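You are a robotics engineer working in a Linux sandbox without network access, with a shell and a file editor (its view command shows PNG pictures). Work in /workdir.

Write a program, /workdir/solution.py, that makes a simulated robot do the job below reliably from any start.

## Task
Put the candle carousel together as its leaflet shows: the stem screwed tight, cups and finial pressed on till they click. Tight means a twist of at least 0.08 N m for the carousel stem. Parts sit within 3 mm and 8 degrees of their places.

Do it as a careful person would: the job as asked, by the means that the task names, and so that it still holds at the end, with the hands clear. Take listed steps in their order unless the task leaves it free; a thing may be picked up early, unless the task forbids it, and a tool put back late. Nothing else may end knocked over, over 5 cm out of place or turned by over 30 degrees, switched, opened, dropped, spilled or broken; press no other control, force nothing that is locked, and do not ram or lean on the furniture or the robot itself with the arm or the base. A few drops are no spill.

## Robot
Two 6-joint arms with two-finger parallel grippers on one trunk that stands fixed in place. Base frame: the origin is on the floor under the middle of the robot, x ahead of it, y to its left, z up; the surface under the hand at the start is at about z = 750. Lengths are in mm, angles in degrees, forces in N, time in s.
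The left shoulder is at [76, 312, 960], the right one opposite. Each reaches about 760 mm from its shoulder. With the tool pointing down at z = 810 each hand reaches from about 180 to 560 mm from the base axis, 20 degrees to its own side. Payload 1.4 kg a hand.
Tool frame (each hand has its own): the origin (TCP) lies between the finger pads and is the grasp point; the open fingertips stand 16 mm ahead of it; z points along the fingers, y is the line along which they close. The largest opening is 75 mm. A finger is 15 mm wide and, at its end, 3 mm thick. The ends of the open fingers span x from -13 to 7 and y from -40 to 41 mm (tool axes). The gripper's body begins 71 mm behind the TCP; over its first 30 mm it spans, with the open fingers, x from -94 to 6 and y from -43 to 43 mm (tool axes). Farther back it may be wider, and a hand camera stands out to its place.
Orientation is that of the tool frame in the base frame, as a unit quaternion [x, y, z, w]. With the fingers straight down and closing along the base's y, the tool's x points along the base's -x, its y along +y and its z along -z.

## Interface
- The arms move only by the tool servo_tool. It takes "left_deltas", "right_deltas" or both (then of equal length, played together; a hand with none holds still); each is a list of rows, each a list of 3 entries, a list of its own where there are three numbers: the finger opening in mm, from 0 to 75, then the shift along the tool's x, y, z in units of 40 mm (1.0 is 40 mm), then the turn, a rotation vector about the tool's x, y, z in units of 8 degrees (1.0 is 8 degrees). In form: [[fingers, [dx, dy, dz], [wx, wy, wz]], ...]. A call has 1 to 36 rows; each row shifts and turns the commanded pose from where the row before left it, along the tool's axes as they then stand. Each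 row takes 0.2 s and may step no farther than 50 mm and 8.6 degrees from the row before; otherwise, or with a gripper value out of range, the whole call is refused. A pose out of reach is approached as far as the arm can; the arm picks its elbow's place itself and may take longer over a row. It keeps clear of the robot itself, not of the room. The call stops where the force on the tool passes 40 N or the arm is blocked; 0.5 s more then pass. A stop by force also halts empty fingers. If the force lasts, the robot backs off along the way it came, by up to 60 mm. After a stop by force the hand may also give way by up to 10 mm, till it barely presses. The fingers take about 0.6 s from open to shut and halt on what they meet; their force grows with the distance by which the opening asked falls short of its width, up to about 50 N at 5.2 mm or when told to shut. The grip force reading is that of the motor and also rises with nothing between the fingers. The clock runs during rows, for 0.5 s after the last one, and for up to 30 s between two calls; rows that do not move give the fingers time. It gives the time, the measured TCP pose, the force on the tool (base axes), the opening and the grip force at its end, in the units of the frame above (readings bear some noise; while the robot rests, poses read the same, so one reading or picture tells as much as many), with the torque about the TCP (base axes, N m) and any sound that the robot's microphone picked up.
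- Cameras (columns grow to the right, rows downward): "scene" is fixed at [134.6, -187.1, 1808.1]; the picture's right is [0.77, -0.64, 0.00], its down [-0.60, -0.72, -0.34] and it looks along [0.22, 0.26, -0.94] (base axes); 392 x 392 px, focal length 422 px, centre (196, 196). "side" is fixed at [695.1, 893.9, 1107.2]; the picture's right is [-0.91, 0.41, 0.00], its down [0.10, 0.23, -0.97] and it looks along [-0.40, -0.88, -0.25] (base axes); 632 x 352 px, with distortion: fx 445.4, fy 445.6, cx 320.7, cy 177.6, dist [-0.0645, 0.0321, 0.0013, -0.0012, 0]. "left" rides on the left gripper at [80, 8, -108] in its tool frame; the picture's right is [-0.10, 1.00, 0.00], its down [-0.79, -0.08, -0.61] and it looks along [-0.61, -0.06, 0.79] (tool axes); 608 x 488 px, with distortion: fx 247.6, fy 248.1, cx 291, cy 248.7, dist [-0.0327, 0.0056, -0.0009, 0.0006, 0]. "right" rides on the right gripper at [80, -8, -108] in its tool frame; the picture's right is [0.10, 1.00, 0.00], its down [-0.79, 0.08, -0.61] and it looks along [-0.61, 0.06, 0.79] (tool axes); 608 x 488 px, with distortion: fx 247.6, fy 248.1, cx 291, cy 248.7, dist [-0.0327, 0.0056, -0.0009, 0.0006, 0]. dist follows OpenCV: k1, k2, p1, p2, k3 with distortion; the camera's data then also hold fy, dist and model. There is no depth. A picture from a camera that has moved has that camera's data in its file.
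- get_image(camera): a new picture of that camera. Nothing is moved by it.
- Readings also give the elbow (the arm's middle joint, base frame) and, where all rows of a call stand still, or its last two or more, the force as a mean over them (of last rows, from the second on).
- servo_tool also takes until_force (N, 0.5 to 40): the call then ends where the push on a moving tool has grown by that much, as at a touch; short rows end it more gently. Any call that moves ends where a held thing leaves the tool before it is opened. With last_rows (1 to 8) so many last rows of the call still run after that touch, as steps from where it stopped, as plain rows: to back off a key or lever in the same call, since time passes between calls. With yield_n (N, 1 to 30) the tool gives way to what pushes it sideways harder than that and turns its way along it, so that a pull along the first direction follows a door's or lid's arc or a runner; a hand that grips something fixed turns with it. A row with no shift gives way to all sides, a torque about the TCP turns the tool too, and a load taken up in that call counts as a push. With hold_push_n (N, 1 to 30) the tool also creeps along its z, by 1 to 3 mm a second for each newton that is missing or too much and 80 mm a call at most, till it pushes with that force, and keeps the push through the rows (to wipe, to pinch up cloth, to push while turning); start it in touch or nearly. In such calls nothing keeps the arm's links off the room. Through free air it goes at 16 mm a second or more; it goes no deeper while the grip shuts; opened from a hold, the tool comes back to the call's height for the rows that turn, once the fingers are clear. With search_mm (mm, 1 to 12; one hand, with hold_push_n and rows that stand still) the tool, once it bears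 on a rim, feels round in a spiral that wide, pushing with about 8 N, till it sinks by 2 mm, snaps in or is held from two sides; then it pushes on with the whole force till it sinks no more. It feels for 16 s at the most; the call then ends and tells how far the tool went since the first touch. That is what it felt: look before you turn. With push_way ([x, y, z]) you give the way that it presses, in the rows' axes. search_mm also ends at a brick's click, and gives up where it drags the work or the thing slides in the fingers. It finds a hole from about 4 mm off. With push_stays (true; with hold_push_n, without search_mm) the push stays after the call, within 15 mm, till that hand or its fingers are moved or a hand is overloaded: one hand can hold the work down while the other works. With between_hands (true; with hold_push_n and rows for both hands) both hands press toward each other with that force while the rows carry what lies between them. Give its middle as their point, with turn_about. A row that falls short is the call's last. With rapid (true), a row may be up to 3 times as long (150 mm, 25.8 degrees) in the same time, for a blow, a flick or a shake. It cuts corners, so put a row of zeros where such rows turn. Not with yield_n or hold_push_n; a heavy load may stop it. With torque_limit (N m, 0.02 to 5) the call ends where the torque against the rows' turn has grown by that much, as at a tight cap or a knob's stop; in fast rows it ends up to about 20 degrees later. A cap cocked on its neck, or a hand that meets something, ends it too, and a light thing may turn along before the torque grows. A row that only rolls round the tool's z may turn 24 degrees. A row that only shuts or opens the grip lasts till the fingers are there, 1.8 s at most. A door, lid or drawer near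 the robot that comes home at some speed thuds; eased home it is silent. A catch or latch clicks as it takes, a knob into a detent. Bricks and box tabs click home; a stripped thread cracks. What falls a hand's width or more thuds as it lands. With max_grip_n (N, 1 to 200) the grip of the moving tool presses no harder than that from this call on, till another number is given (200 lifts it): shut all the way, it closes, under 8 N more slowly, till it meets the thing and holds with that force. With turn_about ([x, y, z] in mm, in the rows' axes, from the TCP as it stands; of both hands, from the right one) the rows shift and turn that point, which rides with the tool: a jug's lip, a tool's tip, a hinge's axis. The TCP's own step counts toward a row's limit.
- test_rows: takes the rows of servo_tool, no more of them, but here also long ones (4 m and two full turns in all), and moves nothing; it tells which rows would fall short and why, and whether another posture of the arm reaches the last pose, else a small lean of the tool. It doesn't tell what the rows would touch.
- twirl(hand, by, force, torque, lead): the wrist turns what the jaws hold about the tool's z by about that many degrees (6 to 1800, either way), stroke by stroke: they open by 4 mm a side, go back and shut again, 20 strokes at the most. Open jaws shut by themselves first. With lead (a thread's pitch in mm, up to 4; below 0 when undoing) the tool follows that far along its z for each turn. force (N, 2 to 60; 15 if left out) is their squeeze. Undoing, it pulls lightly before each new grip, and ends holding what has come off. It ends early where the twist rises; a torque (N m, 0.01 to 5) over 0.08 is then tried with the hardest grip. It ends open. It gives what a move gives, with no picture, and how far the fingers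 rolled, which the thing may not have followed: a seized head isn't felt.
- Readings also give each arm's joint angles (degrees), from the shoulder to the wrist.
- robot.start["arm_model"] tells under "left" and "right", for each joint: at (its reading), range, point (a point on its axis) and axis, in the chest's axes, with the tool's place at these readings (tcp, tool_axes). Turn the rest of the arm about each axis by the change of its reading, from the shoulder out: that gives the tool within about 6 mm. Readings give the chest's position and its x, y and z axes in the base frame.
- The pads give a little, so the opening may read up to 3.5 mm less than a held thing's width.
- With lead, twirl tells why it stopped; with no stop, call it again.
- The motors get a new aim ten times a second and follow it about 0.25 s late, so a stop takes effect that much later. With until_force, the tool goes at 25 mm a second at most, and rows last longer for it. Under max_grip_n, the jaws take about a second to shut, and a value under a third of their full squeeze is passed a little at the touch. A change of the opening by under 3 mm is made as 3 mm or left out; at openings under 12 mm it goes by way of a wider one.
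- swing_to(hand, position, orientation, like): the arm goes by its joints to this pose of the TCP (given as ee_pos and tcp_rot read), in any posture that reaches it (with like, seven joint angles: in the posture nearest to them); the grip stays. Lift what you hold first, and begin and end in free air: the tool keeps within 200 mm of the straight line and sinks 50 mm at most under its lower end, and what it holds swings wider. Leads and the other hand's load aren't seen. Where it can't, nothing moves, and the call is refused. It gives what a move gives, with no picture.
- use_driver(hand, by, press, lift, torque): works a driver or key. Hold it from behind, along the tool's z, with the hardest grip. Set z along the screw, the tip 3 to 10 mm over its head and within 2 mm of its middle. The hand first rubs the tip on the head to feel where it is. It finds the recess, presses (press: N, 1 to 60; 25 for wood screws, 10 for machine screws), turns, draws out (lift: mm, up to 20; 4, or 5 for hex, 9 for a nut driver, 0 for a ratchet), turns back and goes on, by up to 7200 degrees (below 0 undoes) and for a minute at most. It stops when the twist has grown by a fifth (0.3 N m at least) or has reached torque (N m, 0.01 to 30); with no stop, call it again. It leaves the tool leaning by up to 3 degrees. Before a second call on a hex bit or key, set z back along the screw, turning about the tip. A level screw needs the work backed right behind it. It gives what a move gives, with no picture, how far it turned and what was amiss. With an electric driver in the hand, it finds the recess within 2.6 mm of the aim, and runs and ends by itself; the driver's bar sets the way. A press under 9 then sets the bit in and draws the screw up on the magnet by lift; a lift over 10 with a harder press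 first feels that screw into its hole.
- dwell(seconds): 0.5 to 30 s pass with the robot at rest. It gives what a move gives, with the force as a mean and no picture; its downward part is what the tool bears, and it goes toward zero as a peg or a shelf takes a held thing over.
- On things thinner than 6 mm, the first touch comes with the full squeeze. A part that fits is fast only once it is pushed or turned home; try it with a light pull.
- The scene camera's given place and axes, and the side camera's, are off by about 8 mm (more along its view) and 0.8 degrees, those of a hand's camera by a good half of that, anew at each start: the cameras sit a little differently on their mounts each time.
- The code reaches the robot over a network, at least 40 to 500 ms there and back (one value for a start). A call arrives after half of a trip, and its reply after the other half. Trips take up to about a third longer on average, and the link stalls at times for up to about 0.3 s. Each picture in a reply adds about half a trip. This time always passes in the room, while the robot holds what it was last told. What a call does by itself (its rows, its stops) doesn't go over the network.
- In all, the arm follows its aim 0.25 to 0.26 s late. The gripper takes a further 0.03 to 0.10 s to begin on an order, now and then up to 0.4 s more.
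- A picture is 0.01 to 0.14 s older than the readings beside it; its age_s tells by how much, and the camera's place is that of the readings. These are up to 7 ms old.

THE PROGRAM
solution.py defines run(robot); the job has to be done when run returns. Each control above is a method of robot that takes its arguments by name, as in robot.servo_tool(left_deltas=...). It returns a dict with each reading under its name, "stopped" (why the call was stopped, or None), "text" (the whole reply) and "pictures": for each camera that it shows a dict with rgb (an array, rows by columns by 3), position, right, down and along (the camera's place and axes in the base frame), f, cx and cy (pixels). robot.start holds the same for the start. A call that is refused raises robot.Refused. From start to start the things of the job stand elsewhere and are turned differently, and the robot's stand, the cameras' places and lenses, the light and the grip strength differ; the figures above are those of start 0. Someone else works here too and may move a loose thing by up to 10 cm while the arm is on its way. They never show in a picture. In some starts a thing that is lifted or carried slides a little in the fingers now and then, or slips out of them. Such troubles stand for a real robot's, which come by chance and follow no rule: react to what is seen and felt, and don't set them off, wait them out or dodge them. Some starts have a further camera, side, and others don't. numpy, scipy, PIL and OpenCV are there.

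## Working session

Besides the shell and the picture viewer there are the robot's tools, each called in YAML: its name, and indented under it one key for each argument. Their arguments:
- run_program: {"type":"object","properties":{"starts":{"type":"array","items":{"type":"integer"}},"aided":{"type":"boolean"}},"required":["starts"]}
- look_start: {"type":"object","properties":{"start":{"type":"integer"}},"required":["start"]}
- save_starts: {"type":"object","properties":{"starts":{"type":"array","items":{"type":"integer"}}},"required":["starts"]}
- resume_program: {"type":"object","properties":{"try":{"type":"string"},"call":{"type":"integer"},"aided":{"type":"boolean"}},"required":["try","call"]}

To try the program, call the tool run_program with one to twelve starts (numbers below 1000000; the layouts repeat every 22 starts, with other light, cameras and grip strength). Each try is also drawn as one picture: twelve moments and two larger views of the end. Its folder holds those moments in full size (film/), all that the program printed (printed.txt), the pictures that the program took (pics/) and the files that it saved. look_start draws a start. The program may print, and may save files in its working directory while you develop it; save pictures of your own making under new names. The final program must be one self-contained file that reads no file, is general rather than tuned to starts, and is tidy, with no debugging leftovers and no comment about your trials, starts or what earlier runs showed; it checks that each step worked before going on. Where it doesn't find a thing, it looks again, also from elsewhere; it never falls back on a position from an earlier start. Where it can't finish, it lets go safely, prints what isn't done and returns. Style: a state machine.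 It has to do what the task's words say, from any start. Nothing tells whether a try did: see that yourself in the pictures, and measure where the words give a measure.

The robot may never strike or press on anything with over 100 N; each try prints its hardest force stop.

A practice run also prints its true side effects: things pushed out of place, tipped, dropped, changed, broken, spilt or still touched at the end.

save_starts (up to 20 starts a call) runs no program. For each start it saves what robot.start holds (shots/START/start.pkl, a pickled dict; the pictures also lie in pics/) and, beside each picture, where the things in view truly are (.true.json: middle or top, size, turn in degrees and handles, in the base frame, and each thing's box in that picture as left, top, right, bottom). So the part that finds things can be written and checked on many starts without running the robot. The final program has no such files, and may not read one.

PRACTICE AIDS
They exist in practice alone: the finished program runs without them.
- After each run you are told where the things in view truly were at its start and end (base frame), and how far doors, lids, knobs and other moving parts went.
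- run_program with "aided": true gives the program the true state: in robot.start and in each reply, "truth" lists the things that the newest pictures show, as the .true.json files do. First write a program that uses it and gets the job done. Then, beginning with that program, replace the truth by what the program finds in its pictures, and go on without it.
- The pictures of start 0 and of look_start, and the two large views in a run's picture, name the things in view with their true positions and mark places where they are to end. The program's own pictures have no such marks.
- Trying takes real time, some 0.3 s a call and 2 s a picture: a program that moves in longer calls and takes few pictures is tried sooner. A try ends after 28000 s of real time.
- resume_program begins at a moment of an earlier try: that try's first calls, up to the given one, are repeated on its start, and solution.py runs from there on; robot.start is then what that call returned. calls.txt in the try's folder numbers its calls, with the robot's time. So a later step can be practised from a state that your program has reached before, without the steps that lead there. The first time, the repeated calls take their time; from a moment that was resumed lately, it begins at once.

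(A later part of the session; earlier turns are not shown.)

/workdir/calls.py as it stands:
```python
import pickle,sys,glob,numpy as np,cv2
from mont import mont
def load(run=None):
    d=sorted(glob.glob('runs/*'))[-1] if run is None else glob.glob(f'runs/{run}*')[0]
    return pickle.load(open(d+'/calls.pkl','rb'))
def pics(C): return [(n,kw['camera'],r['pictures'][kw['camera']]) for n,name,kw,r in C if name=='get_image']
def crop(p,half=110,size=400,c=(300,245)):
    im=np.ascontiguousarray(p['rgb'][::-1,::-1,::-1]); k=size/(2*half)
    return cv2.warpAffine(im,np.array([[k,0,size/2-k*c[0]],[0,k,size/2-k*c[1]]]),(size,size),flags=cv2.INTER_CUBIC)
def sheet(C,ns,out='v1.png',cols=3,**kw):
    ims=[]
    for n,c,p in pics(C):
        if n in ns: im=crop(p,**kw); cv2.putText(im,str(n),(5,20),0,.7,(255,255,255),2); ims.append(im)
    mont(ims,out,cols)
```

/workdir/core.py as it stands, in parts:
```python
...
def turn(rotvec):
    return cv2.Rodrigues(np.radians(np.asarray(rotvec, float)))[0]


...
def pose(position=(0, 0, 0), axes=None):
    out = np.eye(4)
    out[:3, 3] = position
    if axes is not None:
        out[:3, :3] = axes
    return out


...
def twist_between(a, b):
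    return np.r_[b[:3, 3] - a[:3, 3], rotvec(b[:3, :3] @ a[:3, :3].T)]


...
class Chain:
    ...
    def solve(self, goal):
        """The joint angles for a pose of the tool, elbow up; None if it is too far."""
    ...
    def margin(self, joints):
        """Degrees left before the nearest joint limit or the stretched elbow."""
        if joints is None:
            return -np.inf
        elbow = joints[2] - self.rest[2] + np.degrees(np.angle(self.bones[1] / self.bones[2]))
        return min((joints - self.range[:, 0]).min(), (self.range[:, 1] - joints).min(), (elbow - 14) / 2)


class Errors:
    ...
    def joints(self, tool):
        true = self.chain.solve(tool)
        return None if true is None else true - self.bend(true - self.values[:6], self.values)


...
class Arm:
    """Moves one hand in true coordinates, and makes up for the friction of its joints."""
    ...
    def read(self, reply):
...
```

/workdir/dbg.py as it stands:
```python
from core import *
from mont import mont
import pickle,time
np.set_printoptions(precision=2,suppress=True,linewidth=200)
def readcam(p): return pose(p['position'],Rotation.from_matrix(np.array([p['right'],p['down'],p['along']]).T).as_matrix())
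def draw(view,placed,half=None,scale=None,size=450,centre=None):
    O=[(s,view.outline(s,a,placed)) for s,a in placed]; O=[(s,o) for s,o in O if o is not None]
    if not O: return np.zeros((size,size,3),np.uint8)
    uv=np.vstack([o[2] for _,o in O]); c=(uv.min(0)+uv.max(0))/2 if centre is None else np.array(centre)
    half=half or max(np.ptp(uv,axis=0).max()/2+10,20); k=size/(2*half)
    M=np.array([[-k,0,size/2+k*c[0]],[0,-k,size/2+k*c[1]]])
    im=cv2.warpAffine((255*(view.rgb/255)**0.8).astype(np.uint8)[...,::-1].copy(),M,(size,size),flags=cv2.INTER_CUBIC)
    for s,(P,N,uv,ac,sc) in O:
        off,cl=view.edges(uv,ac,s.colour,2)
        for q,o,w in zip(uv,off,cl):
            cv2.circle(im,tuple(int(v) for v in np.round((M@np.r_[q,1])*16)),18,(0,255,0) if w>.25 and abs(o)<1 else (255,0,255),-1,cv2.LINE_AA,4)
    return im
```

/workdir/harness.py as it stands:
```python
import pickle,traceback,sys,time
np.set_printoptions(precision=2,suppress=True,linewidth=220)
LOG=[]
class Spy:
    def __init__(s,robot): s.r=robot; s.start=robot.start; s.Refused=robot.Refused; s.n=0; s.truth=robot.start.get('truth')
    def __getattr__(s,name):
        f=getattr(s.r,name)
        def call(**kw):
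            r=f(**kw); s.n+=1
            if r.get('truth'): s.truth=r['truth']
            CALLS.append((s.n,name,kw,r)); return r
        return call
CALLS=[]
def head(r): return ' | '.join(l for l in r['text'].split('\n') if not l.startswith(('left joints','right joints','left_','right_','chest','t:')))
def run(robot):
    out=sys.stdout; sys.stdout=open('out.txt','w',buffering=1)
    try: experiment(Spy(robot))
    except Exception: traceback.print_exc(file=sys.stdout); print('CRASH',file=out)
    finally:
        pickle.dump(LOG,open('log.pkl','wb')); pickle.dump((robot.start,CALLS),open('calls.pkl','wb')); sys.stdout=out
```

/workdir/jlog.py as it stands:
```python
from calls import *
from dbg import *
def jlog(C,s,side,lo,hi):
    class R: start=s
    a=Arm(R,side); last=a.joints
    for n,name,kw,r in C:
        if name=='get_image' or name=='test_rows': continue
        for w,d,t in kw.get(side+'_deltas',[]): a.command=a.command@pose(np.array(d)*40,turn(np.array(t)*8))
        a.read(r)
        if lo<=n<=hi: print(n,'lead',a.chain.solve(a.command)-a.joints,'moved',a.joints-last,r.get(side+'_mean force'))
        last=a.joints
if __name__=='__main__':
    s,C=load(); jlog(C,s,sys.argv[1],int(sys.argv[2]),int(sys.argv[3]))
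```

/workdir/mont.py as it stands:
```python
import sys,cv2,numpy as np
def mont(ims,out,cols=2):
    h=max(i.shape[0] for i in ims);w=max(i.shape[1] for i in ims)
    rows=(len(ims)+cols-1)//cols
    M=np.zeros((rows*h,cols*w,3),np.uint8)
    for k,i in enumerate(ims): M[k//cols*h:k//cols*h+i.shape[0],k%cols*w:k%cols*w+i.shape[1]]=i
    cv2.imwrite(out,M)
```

run_program:
  starts: [11,5,21]
  aided: true

```text
start 11: the program ran to its end; ended at 75 s after 20 calls; force stops 0; side effects: none; picture: runs/015_start11/film.png
truly, at the start (base frame, mm): carousel plinth middle [468.0, 94.0, 766.0], turned 87.0 degrees; carousel candle middle [422.0, 375.0, 798.0], turned 90.0 degrees; carousel candle middle [512.0, 375.0, 798.0], turned 90.0 degrees; carousel candle middle [422.0, 425.0, 798.0], turned 90.0 degrees; carousel candle middle [512.0, 425.0, 798.0], turned 90.0 degrees; wooden fir tree middle [507.0, -225.0, 795.0], turned -90.0 degrees; wooden fir tree middle [427.0, -175.0, 795.0], turned -90.0 degrees; vane wheel middle [467.0, -95.0, 776.0], turned -90.0 degrees; candle cup middle [393.0, 256.0, 780.0], turned -40.0 degrees; candle cup middle [507.0, 260.0, 780.0], turned 90.0 degrees; candle cup middle [377.0, 330.0, 766.0], turned -94.0 degrees; candle cup middle [501.0, 332.0, 780.0], turned 48.0 degrees; carousel stem middle [427.0, -225.0, 836.0], turned -90.0 degrees; finial middle [507.0, -175.0, 781.0], turned -90.0 degrees; candle board middle [467.0, 345.0, 767.0], turned 0.0 degrees; blue gym shorts middle [370.0, 798.0, 785.0], its own corners (two of the hem, then the upper outer ends) [[401.0, 841.0, 755.0], [303.0, 821.0, 755.0], [304.0, 859.0, 774.0], [380.0, 908.0, 756.0]], the middle of its top edge [284.0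, 796.0, 807.0], 21% lying open
truly, at the end (base frame, mm): carousel plinth middle [468.0, 94.0, 766.0], turned 87.0 degrees; carousel candle middle [422.0, 375.0, 798.0], turned 90.0 degrees; carousel candle middle [512.0, 375.0, 798.0], turned 90.0 degrees; carousel candle middle [422.0, 425.0, 798.0], turned 90.0 degrees; carousel candle middle [512.0, 425.0, 798.0], turned 90.0 degrees; wooden fir tree middle [507.0, -225.0, 795.0], turned -90.0 degrees; wooden fir tree middle [427.0, -175.0, 795.0], turned -90.0 degrees; vane wheel middle [467.0, -95.0, 776.0], turned -90.0 degrees; candle cup middle [393.0, 256.0, 780.0], turned -40.0 degrees; candle cup middle [507.0, 260.0, 780.0], turned 90.0 degrees; candle cup middle [377.0, 330.0, 766.0], turned -94.0 degrees; candle cup middle [501.0, 332.0, 780.0], turned 48.0 degrees; carousel stem middle [427.0, -225.0, 836.0], turned -90.0 degrees; finial middle [507.0, -175.0, 781.0], turned -90.0 degrees; candle board middle [467.0, 345.0, 767.0], turned 0.0 degrees; trimmings board middle [467.0, -145.0, 762.0], turned -180.0 degrees
CRASH

start 5: the program ran to its end; ended at 403 s after 113 calls; force stops 2, the hardest at 42 N; side effects: none; picture: runs/015_start5/film.png
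truly, at the start (base frame, mm): carousel plinth middle [484.0, 100.0, 766.0], turned -90.0 degrees; carousel candle middle [428.0, 375.0, 798.0], turned 88.0 degrees; carousel candle middle [518.0, 372.0, 798.0], turned 88.0 degrees; carousel candle middle [429.0, 425.0, 798.0], turned 88.0 degrees; carousel candle middle [519.0, 422.0, 798.0], turned 88.0 degrees; wooden fir tree middle [522.0, -169.0, 795.0], turned -98.0 degrees; wooden fir tree middle [427.0, -175.0, 795.0], turned -90.0 degrees; vane wheel middle [467.0, -77.0, 776.0], turned -14.0 degrees; candle cup middle [404.0, 242.0, 780.0], turned 67.0 degrees; candle cup middle [476.0, 218.0, 766.0], turned 9.0 degrees; candle cup middle [400.0, 309.0, 780.0], turned -176.0 degrees; candle cup middle [486.0, 328.0, 780.0], turned 130.0 degrees; carousel stem middle [427.0, -225.0, 836.0], turned -90.0 degrees; finial middle [465.0, -187.0, 774.0], turned 35.0 degrees; candle board middle [472.0, 344.0, 767.0], turned -2.0 degrees; trimmings board middle [467.0, -145.0, 762.0], turned -180.0 degrees
truly, at the end (base frame, mm): carousel plinth middle [484.0, 100.0, 766.0], turned -90.0 degrees; carousel candle middle [420.0, 371.0, 799.0], turned 135.0 degrees; carousel candle middle [512.0, 369.0, 798.0], turned 90.0 degrees; carousel candle middle [422.0, 419.0, 798.0], turned 92.0 degrees; carousel candle middle [511.0, 419.0, 798.0], turned 89.0 degrees; wooden fir tree middle [522.0, -169.0, 795.0], turned -98.0 degrees; wooden fir tree middle [427.0, -175.0, 795.0], turned -90.0 degrees; vane wheel middle [467.0, -77.0, 776.0], turned -14.0 degrees; candle cup middle [403.0, 235.0, 780.0], turned 68.0 degrees; candle cup middle [475.0, 214.0, 766.0], turned 12.0 degrees; candle cup middle [396.0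, 302.0, 780.0], turned -174.0 degrees; candle cup middle [482.0, 324.0, 780.0], turned 132.0 degrees; carousel stem middle [427.0, -225.0, 836.0], turned -90.0 degrees; finial middle [465.0, -187.0, 774.0], turned 35.0 degrees; candle board middle [467.0, 339.0, 767.0], turned 0.0 degrees; trimmings board middle [467.0, -145.0, 762.0], turned -180.0 degrees

start 21: the program ran to its end; ended at 72 s after 18 calls; force stops 0; side effects: none; picture: runs/015_start21/film.png
truly, at the start (base frame, mm): carousel plinth middle [516.0, -51.0, 766.0], turned -85.0 degrees; carousel candle middle [422.0, 225.0, 798.0], turned 90.0 degrees; carousel candle middle [512.0, 225.0, 798.0], turned 90.0 degrees; carousel candle middle [422.0, 275.0, 798.0], turned 90.0 degrees; carousel candle middle [512.0, 275.0, 798.0], turned 90.0 degrees; wooden fir tree middle [487.0, -374.0, 795.0], turned -169.0 degrees; wooden fir tree middle [352.0, -277.0, 763.0], turned -89.0 degrees; vane wheel middle [473.0, -223.0, 776.0], turned 177.0 degrees; candle cup middle [377.0, 113.0, 766.0], turned 130.0 degrees; candle cup middle [473.0, 109.0, 780.0], turned 93.0 degrees; candle cup middle [427.0, 170.0, 780.0], turned 90.0 degrees; candle cup middle [507.0, 170.0, 780.0], turned 90.0 degrees; carousel stem middle [427.0, -375.0, 836.0], turned -90.0 degrees; finial middle [507.0, -325.0, 781.0], turned -90.0 degrees; trimmings board middle [467.0, -295.0, 762.0], turned -180.0 degrees; blue gym shorts middle [370.0, 648.0, 785.0], its own corners (two of the hem, then the upper outer ends) [[401.0, 691.0, 755.0], [303.0, 671.0, 755.0], [304.0, 709.0, 774.0], [380.0, 758.0, 756.0]], the middle of its top edge [284.0, 646.0, 807.0], 21% lying open
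truly, at the end (base frame, mm): carousel plinth middle [516.0, -51.0, 766.0], turned -85.0 degrees; carousel candle middle [422.0, 225.0, 798.0], turned 90.0 degrees; carousel candle middle [512.0, 225.0, 798.0], turned 90.0 degrees; carousel candle middle [422.0, 275.0, 798.0], turned 90.0 degrees; carousel candle middle [512.0, 275.0, 798.0], turned 90.0 degrees; wooden fir tree middle [487.0, -374.0, 795.0], turned -169.0 degrees; wooden fir tree middle [352.0, -277.0, 763.0], turned -89.0 degrees; vane wheel middle [473.0, -223.0, 776.0], turned 177.0 degrees; candle cup middle [377.0, 113.0, 766.0], turned 130.0 degrees; candle cup middle [473.0, 109.0, 780.0], turned 93.0 degrees; candle cup middle [427.0, 170.0, 780.0], turned 90.0 degrees; candle cup middle [507.0, 170.0, 780.0], turned 90.0 degrees; carousel stem middle [427.0, -375.0, 836.0], turned -90.0 degrees; finial middle [507.0, -325.0, 781.0], turned -90.0 degrees; trimmings board middle [467.0, -295.0, 762.0], turned -180.0 degrees; blue gym shorts middle [370.0, 648.0, 785.0], its own corners (two of the hem, then the upper outer ends) [[401.0, 691.0, 755.0], [303.0, 671.0, 755.0], [304.0, 709.0, 774.0], [380.0, 758.0, 756.0]], the middle of its top edge [284.0, 646.0, 807.0], 21% lying open
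CRASH
```

```bash
cd /workdir && for n in 11 21 5; do tail -n 7 runs/015_start$n/out.txt | cut -c1-200; done; python - <<'E'
from calls import *
s,C=load('015_start5')
for n,name,kw,r in C:
    if r.get('stopped'): print(n,r['stopped'],r['left_ee_pos'],r['left_tcp_rot'],r['left_wrist_force'],C[n-3][3].get('left_ee_pos'))
ims=[]
for k in(11,21):
    s,C=load('015_start%d'%k); ims+=[np.ascontiguousarray(p['rgb'][::-1,::-1,::-1]) for n,c,p in pics(C)[-1:]]
mont(ims,'v1.png',2)
E
```

```text
  File "solution.py", line 744, in run
    try: experiment(Spy(robot))
         ~~~~~~~~~~^^^^^^^^^^^^
  File "solution.py", line 830, in experiment
    tall=[np.array(u['centre'])+robot.shift+Z*z for u in T if 'board' not in u['name'] for z in np.linspace(-.5,.5,8)*u['size'][2]]
                                                                                                                      ~^^^^^^^^
KeyError: 'size'
  File "solution.py", line 744, in run
    try: experiment(Spy(robot))
         ~~~~~~~~~~^^^^^^^^^^^^
  File "solution.py", line 830, in experiment
    tall=[np.array(u['centre'])+robot.shift+Z*z for u in T if 'board' not in u['name'] for z in np.linspace(-.5,.5,8)*u['size'][2]]
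                                                                                                                      ~^^^^^^^^
KeyError: 'size'
 plinth 0.88 [-9.87  0.09  4.37  2.81  1.36 -1.47]
 plinth 0.93 [ 1.14 -0.87 -1.96  0.25 -0.08 -0.2 ]
 plinth 0.92 [ 2.68  0.88  1.39  0.21 -0.31 -0.05]
fingers True [ 0.44  0.07 -1.14  1.67  2.44 -0.91] [ 2.49 -2.25 -1.59  0.11  0.04 -0.08]
plinth [484.09  99.01 769.95] [484. 100. 770.]
STOP stopped in row 5 (left hand): the force on the tool passed its limit at 42 N (the readings are from after the stop); the commanded pose is now the measured one
STOP stopped in row 33 (left hand): the force on the tool passed its limit at 42 N (the readings are from after the stop); the commanded pose is now the measured one
68 stopped in row 5 (left hand): the force on the tool passed its limit at 42 N (the readings are from after the stop); the commanded pose is now the measured one [413.1, 428.6, 792.0] [0.106, 0.98, -0.07, -0.155] [5.0, 1.7, 5.6] [404.5, 424.9, 798.4]
77 stopped in row 33 (left hand): the force on the tool passed its limit at 42 N (the readings are from after the stop); the commanded pose is now the measured one [402.2, 322.4, 788.8] [0.397, 0.89, -0.159, 0.16] [0.7, -0.4, 1.1] None
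```

View /workdir/v1.png

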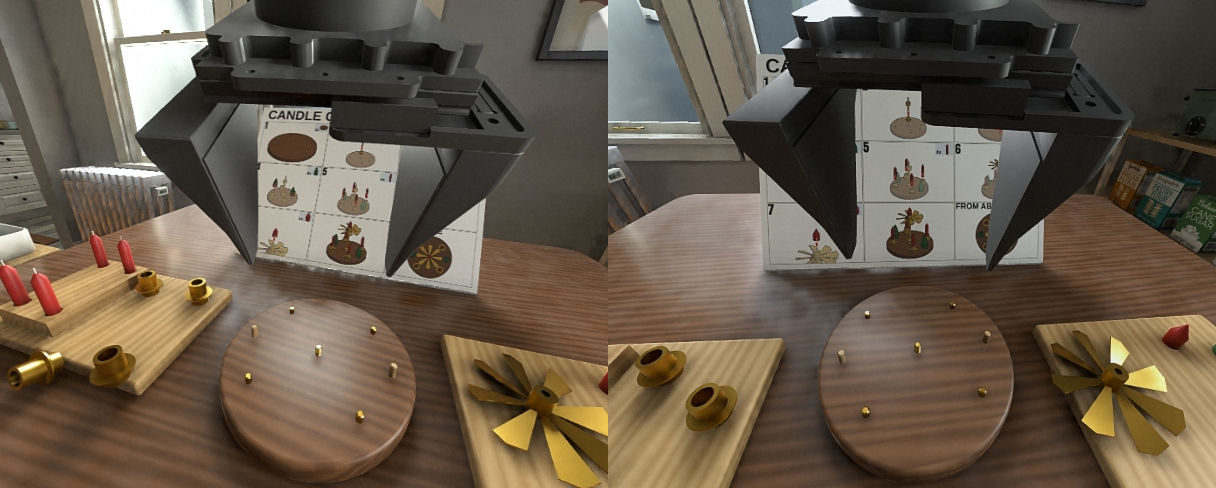

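```bash
cd /workdir && python - <<'E'
from jlog import *
s,C=load('015_start5')
class R: start=s
a=Arm(R,'left')
for n,name,kw,r in C:
    if 'left_deltas' not in kw: continue
    m=99
    for w,d,t in kw['left_deltas']:
        a.command=a.command@pose(np.array(d)*40,turn(np.array(t)*8)); q=a.chain.solve(a.command); m=min(m,a.chain.margin(q))
    c=a.command; a.read(r)
    print(n,len(kw['left_deltas']),'margin %.1f'%m,twist_between(c,a.measured).round(0),a.joints.round(0),[l[:330] for l in r['text'].split('\n') if not l.startswith(('left_','right_','chest','t:','left joints'))])
E
```

```text
1 17 margin 11.7 [ 6.  3. -1.  1. -0.  0.] [-22.  -1. 105.  76.  90. -22.] []
3 29 margin 11.7 [ 2.  4. 14.  0. -1.  1.] [ 25.  40.  65.  63.  80. -40.] []
5 35 margin 16.2 [ 2.  1. 11. -0. -1. -0.] [ 25.  16. 118.  12.  88.   1.] []
7 36 margin 10.1 [-4. -5.  7. -1. -1. -2.] [24. 46. 50. 75. 94. 41.] []
8 4 margin 7.9 [-5. -4. -2.  0.  1. -1.] [24. 48. 48. 77. 94. 44.] []
10 36 margin -0.8 [ 0. -0. -1.  0.  1.  1.] [-14.   8.  93.  78.  88. -10.] []
11 8 margin 11.5 [0. 0. 1. 0. 1. 0.] [-22.  -1. 105.  76.  87. -21.] []
21 30 margin 13.1 [ 1.  6. 11.  1. -1.  1.] [-11.  28. 100.  47.  78. -58.] []
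23 36 margin 15.3 [-1.  1. -2.  1.  2. -1.] [-26.  -8. 121.  36.  61. -35.] []
24 11 margin 38.8 [ 2.  3.  7.  1. -0. -1.] [-26.   1. 135.  14.  61. -35.] []
26 36 margin 13.6 [-0.  1.  5. -1. -1.  1.] [-14.  33.  61.  73.  74. -52.] []
27 20 margin -0.8 [-5.  1. -9. -1.  2.  1.] [ -9.  46.  62.  69.  79. -59.] []
29 36 margin -2.2 [ 28. -16. -13.  16.  23. -27.] [ -9.  47.  42.  87.  79. -59.] ['left hand out of reach, approached as far as the arm can: row 9 (row 9: joint 4 at its end (1 is at the shoulder); short by 5.0 mm and 0.0 degrees)']
30 15 margin 34.4 [ -6.  26.  -9.  15.  26. -28.] [-16.  40.  78.  62.  78. -62.] []
32 36 margin 0.2 [ 157.    4. -103.   -6.    6.  -34.] [-13.  53.  50.  86.  83. -55.] ['left hand out of reach, approached as far as the arm can: row 3 (row 3: joint 4 at its end (1 is at the shoulder); short by 7.0 mm and 5.0 degrees)']
33 7 margin 11.5 [ 154.   23. -108.   -8.    9.  -35.] [-16.  46.  67.  79.  86. -47.] []
39 36 margin -12.5 [ 172.    8. -144.   -6.    9.  -28.] [-13.  61.  45.  86.  87. -44.] ['left hand out of reach, approached as far as the arm can: row 2 (row 2: joint 4 at its end (1 is at the shoulder); short by 25.0 mm and 2.0 degrees)']
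40 6 margin 10.2 [ 165.   18. -148.   -7.   12.  -29.] [-15.  53.  64.  77.  87. -40.] []
52 36 margin -21.1 [ 124.   -4. -203.   -4.    7.  -16.] [-13.  71.  37.  85.  88. -39.] ['left hand out of reach, approached as far as the arm can: row 2 (row 2: joint 4 at its end (1 is at the shoulder); short by 16.0 mm and 1.0 degrees)']
53 15 margin -0.8 [ 152.   28. -181.    0.    2.  -15.] [-17.  42.  89.  50.  89. -29.] []
68 36 margin 5.0 [   9.  184. -173.   13.   30.   51.] [-17.  62.  60.  77.  90. -29.] ["left hand out of reach, approached as far as the arm can: row 5 (row 5: the arm can't take that pose from this posture; short by 19.0 mm and 0.0 degrees)", 'stops so far: 1, the hardest at 42 N', 'stopped in row 5 (left hand): the force on the tool passed its limit at 42 N (the readings are from after the stop); the commanded pose is now the measured one']
70 36 margin -22.8 [  -1.   83. -119.   10.   30.    9.] [-17.  55.  56.  87.  90. -29.] ['left hand out of reach, approached as far as the arm can: row 6 (row 6: joint 4 at its end (1 is at the shoulder); short by 9.0 mm and 0.0 degrees)', 'stops so far: 1, the hardest at 42 N']
71 31 margin 18.5 [-37.  89. -67.  11.  28.  10.] [-17.  19. 129.  31.  74. -43.] ['stops so far: 1, the hardest at 42 N']
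73 36 margin 11.0 [-67. 139. -83.  12.  28.  29.] [-14.  46.  70.  87.  91. -42.] ['left hand out of reach, approached as far as the arm can: row 29 (row 29: joint 4 at its end (1 is at the shoulder); short by 10.0 mm and 2.0 degrees)', 'stops so far: 1, the hardest at 42 N']
74 20 margin 8.9 [-61. 169.  40.  14.  28.  30.] [ -9.  54.  61.  88.  90. -47.] ['left hand out of reach, approached as far as the arm can: row 5 (row 5: joint 4 at its end (1 is at the shoulder); short by 7.0 mm and 1.0 degrees)', 'stops so far: 1, the hardest at 42 N']
76 36 margin -25.3 [ -45.   86. -100.   11.   33.   -6.] [ -9.  54.  61.  88.  90. -47.] ['left hand out of reach, approached as far as the arm can: row 1 (row 1: joint 4 at its end (1 is at the shoulder); short by 20.0 mm and 6.0 degrees)', 'stops so far: 1, the hardest at 42 N']
77 33 margin 22.8 [-40.  90. -22.   8.  15. -10.] [-10.  29. 114.  31.  64. -57.] ['stops so far: 2, the hardest at 42 N', 'stopped in row 33 (left hand): the force on the tool passed its limit at 42 N (the readings are from after the stop); the commanded pose is now the measured one']
79 36 margin 18.2 [-6.  2.  2.  0.  2.  0.] [ -0.  25. 112.  41.  80. -56.] ['stops so far: 2, the hardest at 42 N']
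80 1 margin 42.4 [-3.  2.  1.  0.  1.  0.] [ -0.  25. 112.  41.  80. -56.] ['stops so far: 2, the hardest at 42 N']
82 36 margin 15.7 [-3.  1. -7.  2.  4. -0.] [-13.  -9. 121.  43.  65. -38.] ['stops so far: 2, the hardest at 42 N']
83 16 margin 29.2 [-5.  4. -1.  1.  2.  0.] [-16.  -0. 145.   7.  62. -35.] ['stops so far: 2, the hardest at 42 N']
85 36 margin 18.1 [-4.  2. -8. -0.  1.  2.] [ -7.  25.  77.  69.  76. -52.] ['stops so far: 2, the hardest at 42 N']
86 16 margin 9.0 [-4.  3.  3.  0.  1.  1.] [ -4.  37.  79.  62.  79. -59.] ['stops so far: 2, the hardest at 42 N']
88 36 margin 6.7 [ -3.   0. -11.   2.   4.  -0.] [-20.  -0. 114.  39.  62. -38.] ['stops so far: 2, the hardest at 42 N']
89 8 margin 44.6 [-3.  2. -0.  2.  2.  0.] [-21.   3. 126.  23.  61. -37.] ['stops so far: 2, the hardest at 42 N']
91 24 margin 11.5 [-4. -5. -4.  0.  2. -1.] [-22.   1. 105.  77.  88. -20.] ['stops so far: 2, the hardest at 42 N']
112 4 margin 11.4 [-7. -2. -5.  0.  4.  1.] [-23.   0. 104.  77.  88. -20.] ['stops so far: 2, the hardest at 42 N']
```

```bash
cd /workdir && ls && wc -l src/*.py *.py && cat mk.sh && cat src/a_geom.py src/b_shapes.py
```

```text
calls.py
core.py
dbg.py
fits.pkl
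harness.py
jlog.py
lib0.py
mk.sh
mont.py
obs.pkl
pics
runs
shots
solution.py
src
start0
t1.py
t10.py
t11.py
t12.py
t13.py
t14.py
t15.py
t16.py
t17.py
t18.py
t2.py
t3.py
t4.py
t5.py
t6.py
t7.py
t8.py
t9.py
t9b.py
tab.py
v1.png
v2.png
vis0.py
x1.py
x2.py
x3.py
x4.py
xlib.py
    88 src/a_geom.py
   180 src/b_shapes.py
   191 src/c_vision.py
   213 src/d_arm.py
    55 src/e_calib.py
    14 calls.py
   727 core.py
    17 dbg.py
    20 harness.py
    13 jlog.py
    63 lib0.py
     7 mont.py
   838 solution.py
    12 t1.py
    46 t10.py
    14 t11.py
    32 t12.py
    17 t13.py
    29 t14.py
    21 t15.py
    11 t16.py
     9 t17.py
    17 t18.py
    35 t2.py
    19 t3.py
    40 t4.py
    14 t5.py
    12 t6.py
    11 t7.py
    23 t8.py
    15 t9.py
     9 t9b.py
    19 tab.py
    14 vis0.py
    25 x1.py
    24 x2.py
    31 x3.py
    17 x4.py
    74 xlib.py
  3016 total
cat src/[a-y]_*.py > core.py
if [ -n "$1" ]; then cat core.py harness.py $@ > solution.py; fi
"""Puts the candle carousel together as its leaflet shows.

Lengths are in mm, angles in degrees, poses are 4 x 4 matrices in the base frame.
"""
import functools
import itertools

import cv2
import numpy as np
from scipy.spatial import ConvexHull
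from scipy.spatial.transform import Rotation

# ---------------------------------------------------------------- geometry

X, Y, Z = np.eye(3)


def unit(v):
    v = np.asarray(v, float)
    return v / np.maximum(np.linalg.norm(v, axis=-1, keepdims=True), 1e-12)


def length(v):
    return float(np.linalg.norm(v))


def turn(rotvec):
    return cv2.Rodrigues(np.radians(np.asarray(rotvec, float)))[0]


def rotvec(matrix):
    return Rotation.from_matrix(matrix).as_rotvec(degrees=True)


def pose(position=(0, 0, 0), axes=None):
    out = np.eye(4)
    out[:3, 3] = position
    if axes is not None:
        out[:3, :3] = axes
    return out


def inverse(a):
    return pose(-a[:3, :3].T @ a[:3, 3], a[:3, :3].T)


def apply(a, points):
    return np.asarray(points, float) @ a[:3, :3].T + a[:3, 3]


def shifted(a, by):
    return pose(a[:3, 3] + by, a[:3, :3])


def nudged(a, twist):
    """The pose shifted by twist[:3] and turned about its own origin by twist[3:]."""
    return pose(a[:3, 3] + twist[:3], turn(twist[3:]) @ a[:3, :3])


def twist_between(a, b):
    return np.r_[b[:3, 3] - a[:3, 3], rotvec(b[:3, :3] @ a[:3, :3].T)]


def angle_between(a, b):
    return float(np.degrees(np.arccos(np.clip(unit(a) @ unit(b), -1, 1))))


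def swing(a, b):
    """The least rotation that takes direction a to direction b."""
    normal = np.cross(a, b)
    if length(normal) < 1e-9:
        normal = np.cross(a, X if abs(unit(a)[0]) < 0.9 else Y)
    return turn(unit(normal) * angle_between(a, b))


def heading(degrees):
    return turn(Z * degrees) @ X


def bearing(v):
    return float(np.degrees(np.arctan2(v[1], v[0])))


def tool_axes(yaw, tilt):
    """Fingers down, camera behind them as seen along yaw, fingertips leaning forward by tilt."""
    return turn(Z * yaw) @ turn(-Y * tilt) @ np.diag([-1.0, 1.0, -1.0])


# ---------------------------------------------------------------- the kit

class Shape:
    """A turned part: (radius, height) corners from the foot up, about its own z."""

    def __init__(self, name, colour, corners):
        self.name, self.colour = name, colour
        corners = np.array(corners, float)
        self.profile = np.vstack([[0, corners[0, 1]], corners, [0, corners[-1, 1]]])
        self.radius, self.height = self.profile.max(axis=0)
        step = np.diff(self.profile, axis=0)
        self.normals = unit(np.c_[step[:, 1], -step[:, 0]])
        rising = step[:, 1] > 1e-6
        self.low, self.high = self.profile[:-1][rising], self.profile[1:][rising]

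    def depth(self, eye, rays):
        """How far each ray from eye (own frame) goes till it meets the part; inf if it misses."""
        rise = np.where(np.abs(rays[:, 2:]) < 1e-9, 1e-9, rays[:, 2:])
        ends = (self.low[:, 1] - eye[2]) / rise, (self.high[:, 1] - eye[2]) / rise
        near, far = np.maximum(np.minimum(*ends), 0), np.maximum(*ends)
        slope = (self.high[:, 0] - self.low[:, 0]) / (self.high[:, 1] - self.low[:, 1])
        r0, r1 = self.low[:, 0] + slope * (eye[2] - self.low[:, 1]), slope * rise
        a = (rays[:, :2] ** 2).sum(axis=1, keepdims=True) - r1 ** 2
        b = rays[:, :2] @ eye[:2, None] - r0 * r1
        c = eye[:2] @ eye[:2] - r0 ** 2
        closest = np.clip(-b / np.where(np.abs(a) < 1e-9, 1e-9, a), near, far)
        out = np.full(near.shape, np.inf)
        for t in (far, closest, near):
            out = np.where((a * t * t + 2 * b * t + c < 0) & (far > near), t, out)
        return out.min(axis=1)

    def outline(self, eye, spacing):
        """Points of the silhouette as seen from eye (own frame), and their outward normals."""
        away = max(length(eye[:2]), 1e-6)
        limbs, points, normals = [], [], []
        for p, q, n in zip(self.profile[:-1], self.profile[1:], self.normals):
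            side = n[0] * p[0] - n[1] * (eye[2] - p[1])
            cosine = side / (n[0] * away) if n[0] > 1e-6 else np.sign(side)
            limbs.append(np.arccos(np.clip(cosine, -1, 1)))
            count = int(length(q - p) / spacing + 0.5)
            if abs(cosine) < 1 and count:
                along = p + (q - p) * (np.arange(count)[:, None] + 0.5) / count
                points.append(np.c_[along, np.full(count, limbs[-1])])
                normals.append(np.tile(n, (count, 1)))
        for i, p in enumerate(self.profile[1:-1]):
            first, last = sorted(limbs[i:i + 2])
            count = int((last - first) * p[0] / spacing + 0.5)
            n, m = self.normals[i:i + 2]
            if count and n[0] * m[1] - n[1] * m[0] > 0:
                angles = first + (last - first) * (np.arange(count) + 0.5) / count
                points.append(np.c_[np.tile(p, (count, 1)), angles])
                across = unit(np.c_[np.full(count, p[1] - eye[2]), away * np.cos(angles) - p[0]])
                normals.append(across * np.sign(across @ (n + m))[:, None])
        if not points:
            return np.zeros((0, 3)), np.zeros((0, 3))
        points, normals = np.vstack(points), np.vstack(normals)
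        angles = np.arctan2(eye[1], eye[0]) + np.r_[points[:, 2], -points[:, 2]]
        radial = np.c_[np.cos(angles), np.sin(angles)]
        points, normals = (np.c_[radial * v[:, :1], v[:, 1]]
                           for v in (np.tile(points, (2, 1)), np.tile(normals, (2, 1))))
        free = np.isinf(self.depth(eye, unit(points + 0.7 * normals - eye)))
        return points[free], normals[free]


class Blades:
    """The vane wheel's eight flat blades; corners are (radius, half width) along one of them."""

    colour = 'brass'

    def __init__(self, corners, height, pitch):
        self.half = np.array(corners, float)
        self.radius = self.half[:, 0].max()
        self.frames = [pose(Z * height, turn(Z * 45 * i) @ turn(X * pitch)) for i in range(8)]
        self.rim = np.vstack([self.half * [1, -1], self.half[-2::-1]]) @ np.eye(2, 3)

    def depth(self, eye, rays):
        nearest = np.full(len(rays), np.inf)
        for frame in self.frames:
            start, way = apply(inverse(frame), eye), rays @ frame[:3, :3]
            t = -start[2] / np.where(np.abs(way[:, 2]) < 1e-9, 1e-9, way[:, 2])
            x, y = (start[:2] + t[:, None] * way[:, :2]).T
            hit = (t > 0) & (np.abs(y) < np.interp(x, *self.half.T, left=0, right=0))
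            nearest = np.where(hit, np.minimum(nearest, t), nearest)
        return nearest

    def outline(self, eye, spacing):
        points, normals = [], []
        for frame in self.frames:
            rim = apply(frame, self.rim)
            for p, q in zip(rim[:-1], rim[1:]):
                count = int(length(q - p) / spacing / 1.5) + 1
                points.append(p + (q - p) * (np.arange(count)[:, None] + 0.5) / count)
                normals.append(unit(np.cross(q - p, eye - points[-1])) * np.sign((eye - p) @ frame[:3, 2]))
        points, normals = np.vstack(points), np.vstack(normals)
        free = np.isinf(self.depth(eye, unit(points + 0.7 * normals - eye)))
        return points[free], normals[free]


TABLE_Z, BOARD_Z, PLINTH_Z = 750.0, 766.0, 770.0
PLINTH = Shape('plinth', 'walnut', [(92, -20), (92, -3), (89, 0)])
SCREW = Shape('screw', 'pin', [(3.05, 0), (3.05, 8.4), (2.45, 9)])
STUD = Shape('stud', 'pin', [(2.9, 0), (2.9, 5.7), (2.3, 6.3)])
DOWEL = Shape('dowel', 'pin', [(2.85, 0), (2.85, 12), (2.25, 12.6)])
STEM = Shape('stem', 'brass', [(10, 0), (10, 12), (4, 20), (4, 100), (12, 100), (12, 113), (2, 114)])
NEEDLE = Shape('needle', 'steel', [(2, 114), (2, 140), (1, 141)])
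CUP = Shape('cup', 'brass', [(9.5, 0), (9.5, 10), (16, 11), (16, 12), (10, 12), (10, 28)])
TREE = Shape('tree', 'green', [(13, 0), (13, 24), (9, 33), (10.5, 33), (6.5, 43), (8, 43), (0.3, 58)])
CANDLE = Shape('candle', 'red', [(6.5, 0), (6.5, 54), (2.5, 59)])
WHEEL = Shape('vane wheel', 'brass', [(7, 0), (7, 21)])
BLADES = Blades([(7, 2.5), (49, 11), (54, 0)], 5, 22)
FINIAL = Shape('finial', 'red', [(8, 0), (8, 15), (0.3, 30)])
STUD_PLACES = [68 * heading(a) for a in (45, 135, 225, 315)]
DOWEL_PLACES = [70 * Y, -70 * Y]




# ---------------------------------------------------------------- the hand

class Fingers:
    """The two fingers' outline as the hand's camera sees it, in the tool frame."""

    colour, radius = 'dark', 10
    EDGE = np.array([(6.3, 19.2, -42), (6.5, 13.2, -28), (6.5, 7.4, -14.5), (6.3, 2.8, 13), (4.9, 2, 15.7),
                     (4.5, 0.4, 15), (-5.3, 0.3, 14.2), (-12, 0.1, 6.4), (-34, 1, -21), (-48.5, 2.2, -35.5)])

    def __init__(self, width):
        self.edges = [(self.EDGE + Y * width / 2) * [1, side, 1] for side in (1, -1)]

    def outline(self, eye, spacing):
        points, normals = [], []
        for side, edge in zip((1, -1), self.edges):
            for p, q in zip(edge[:-1], edge[1:]):
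                count = max(int(length(q - p) / spacing), 2)
                points.append(p + (q - p) * (np.arange(count)[:, None] + 0.5) / count)
                normals.append(side * unit(np.cross(q - p, eye - points[-1])))
        return np.vstack(points), np.vstack(normals)


def box(xs, ys, zs):
    return np.array(list(itertools.product(xs, ys, zs)), float)


class Hand:
    """The gripper at one opening as convex pieces in the tool frame, the fingers first."""

    FINGER = [[(6.4, 16, 0, 2.5), (-6, 15, 0, 2.5), (-12, 6.5, 0, 4), (6.5, -15, 0, 7.5), (-29, -15, 0.5, 7.5)],
              [(6.5, -15, 0, 7.5), (-29, -15, 0.5, 7.5), (6.5, -56, 0, 26), (-56, -43, 2, 21), (-70, -56, 3, 26)]]

    def __init__(self, side, width):
        pieces = [np.array([(x, sign * (width / 2 + y), z) for x, z, *ys in piece for y in ys])
                  for piece in self.FINGER for sign in (1, -1)]
        half, offset = max(45, width / 2 + 26), 8 if side == 'left' else -8
        pieces += [box((-96, 8), (-half, half), (-54, -101)), box((-74, -15), (-29, 29), (-101, -200)),
                   box((78, 112), (offset - 22, offset + 22), (-103, -140)), box((-15, 80), (-12, 12), (-118, -140))]
        self.corners, self.faces, edges = pieces, [], []
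        for corners in pieces:
            hull = ConvexHull(corners)
            self.faces.append(np.unique(hull.equations.round(3), axis=0))
            for p, q in {tuple(sorted(pair)) for face in hull.simplices for pair in itertools.combinations(face, 2)}:
                edges.append(np.linspace(corners[p], corners[q], int(length(corners[q] - corners[p]) / 12) + 2))
        self.points = np.unique(np.vstack(edges).round(1), axis=0)

    def distance(self, points, pieces=slice(None)):
        """At least so far each point is from the hand; below zero inside it."""
        return np.min([(points @ f[:, :3].T + f[:, 3]).max(axis=1) for f in self.faces[pieces]], axis=0)

    def hides(self, eye, points, margin):
        """Which points the fingers or the palm hide from eye."""
        hidden = np.zeros(len(points), bool)
        for f in self.faces[:5]:
            gap, rate = f[:, :3] @ eye + f[:, 3] - margin, (points - eye) @ f[:, :3].T
            t = -gap / np.where(np.abs(rate) < 1e-9, 1e-9, rate)
            hidden |= np.where(rate < 0, t, 0).max(axis=1) < np.where(rate > 0, t, 1).min(axis=1).clip(max=1)
        return hidden


@functools.lru_cache(maxsize=None)
def hand_at(side, width):
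    return Hand(side, width)
```

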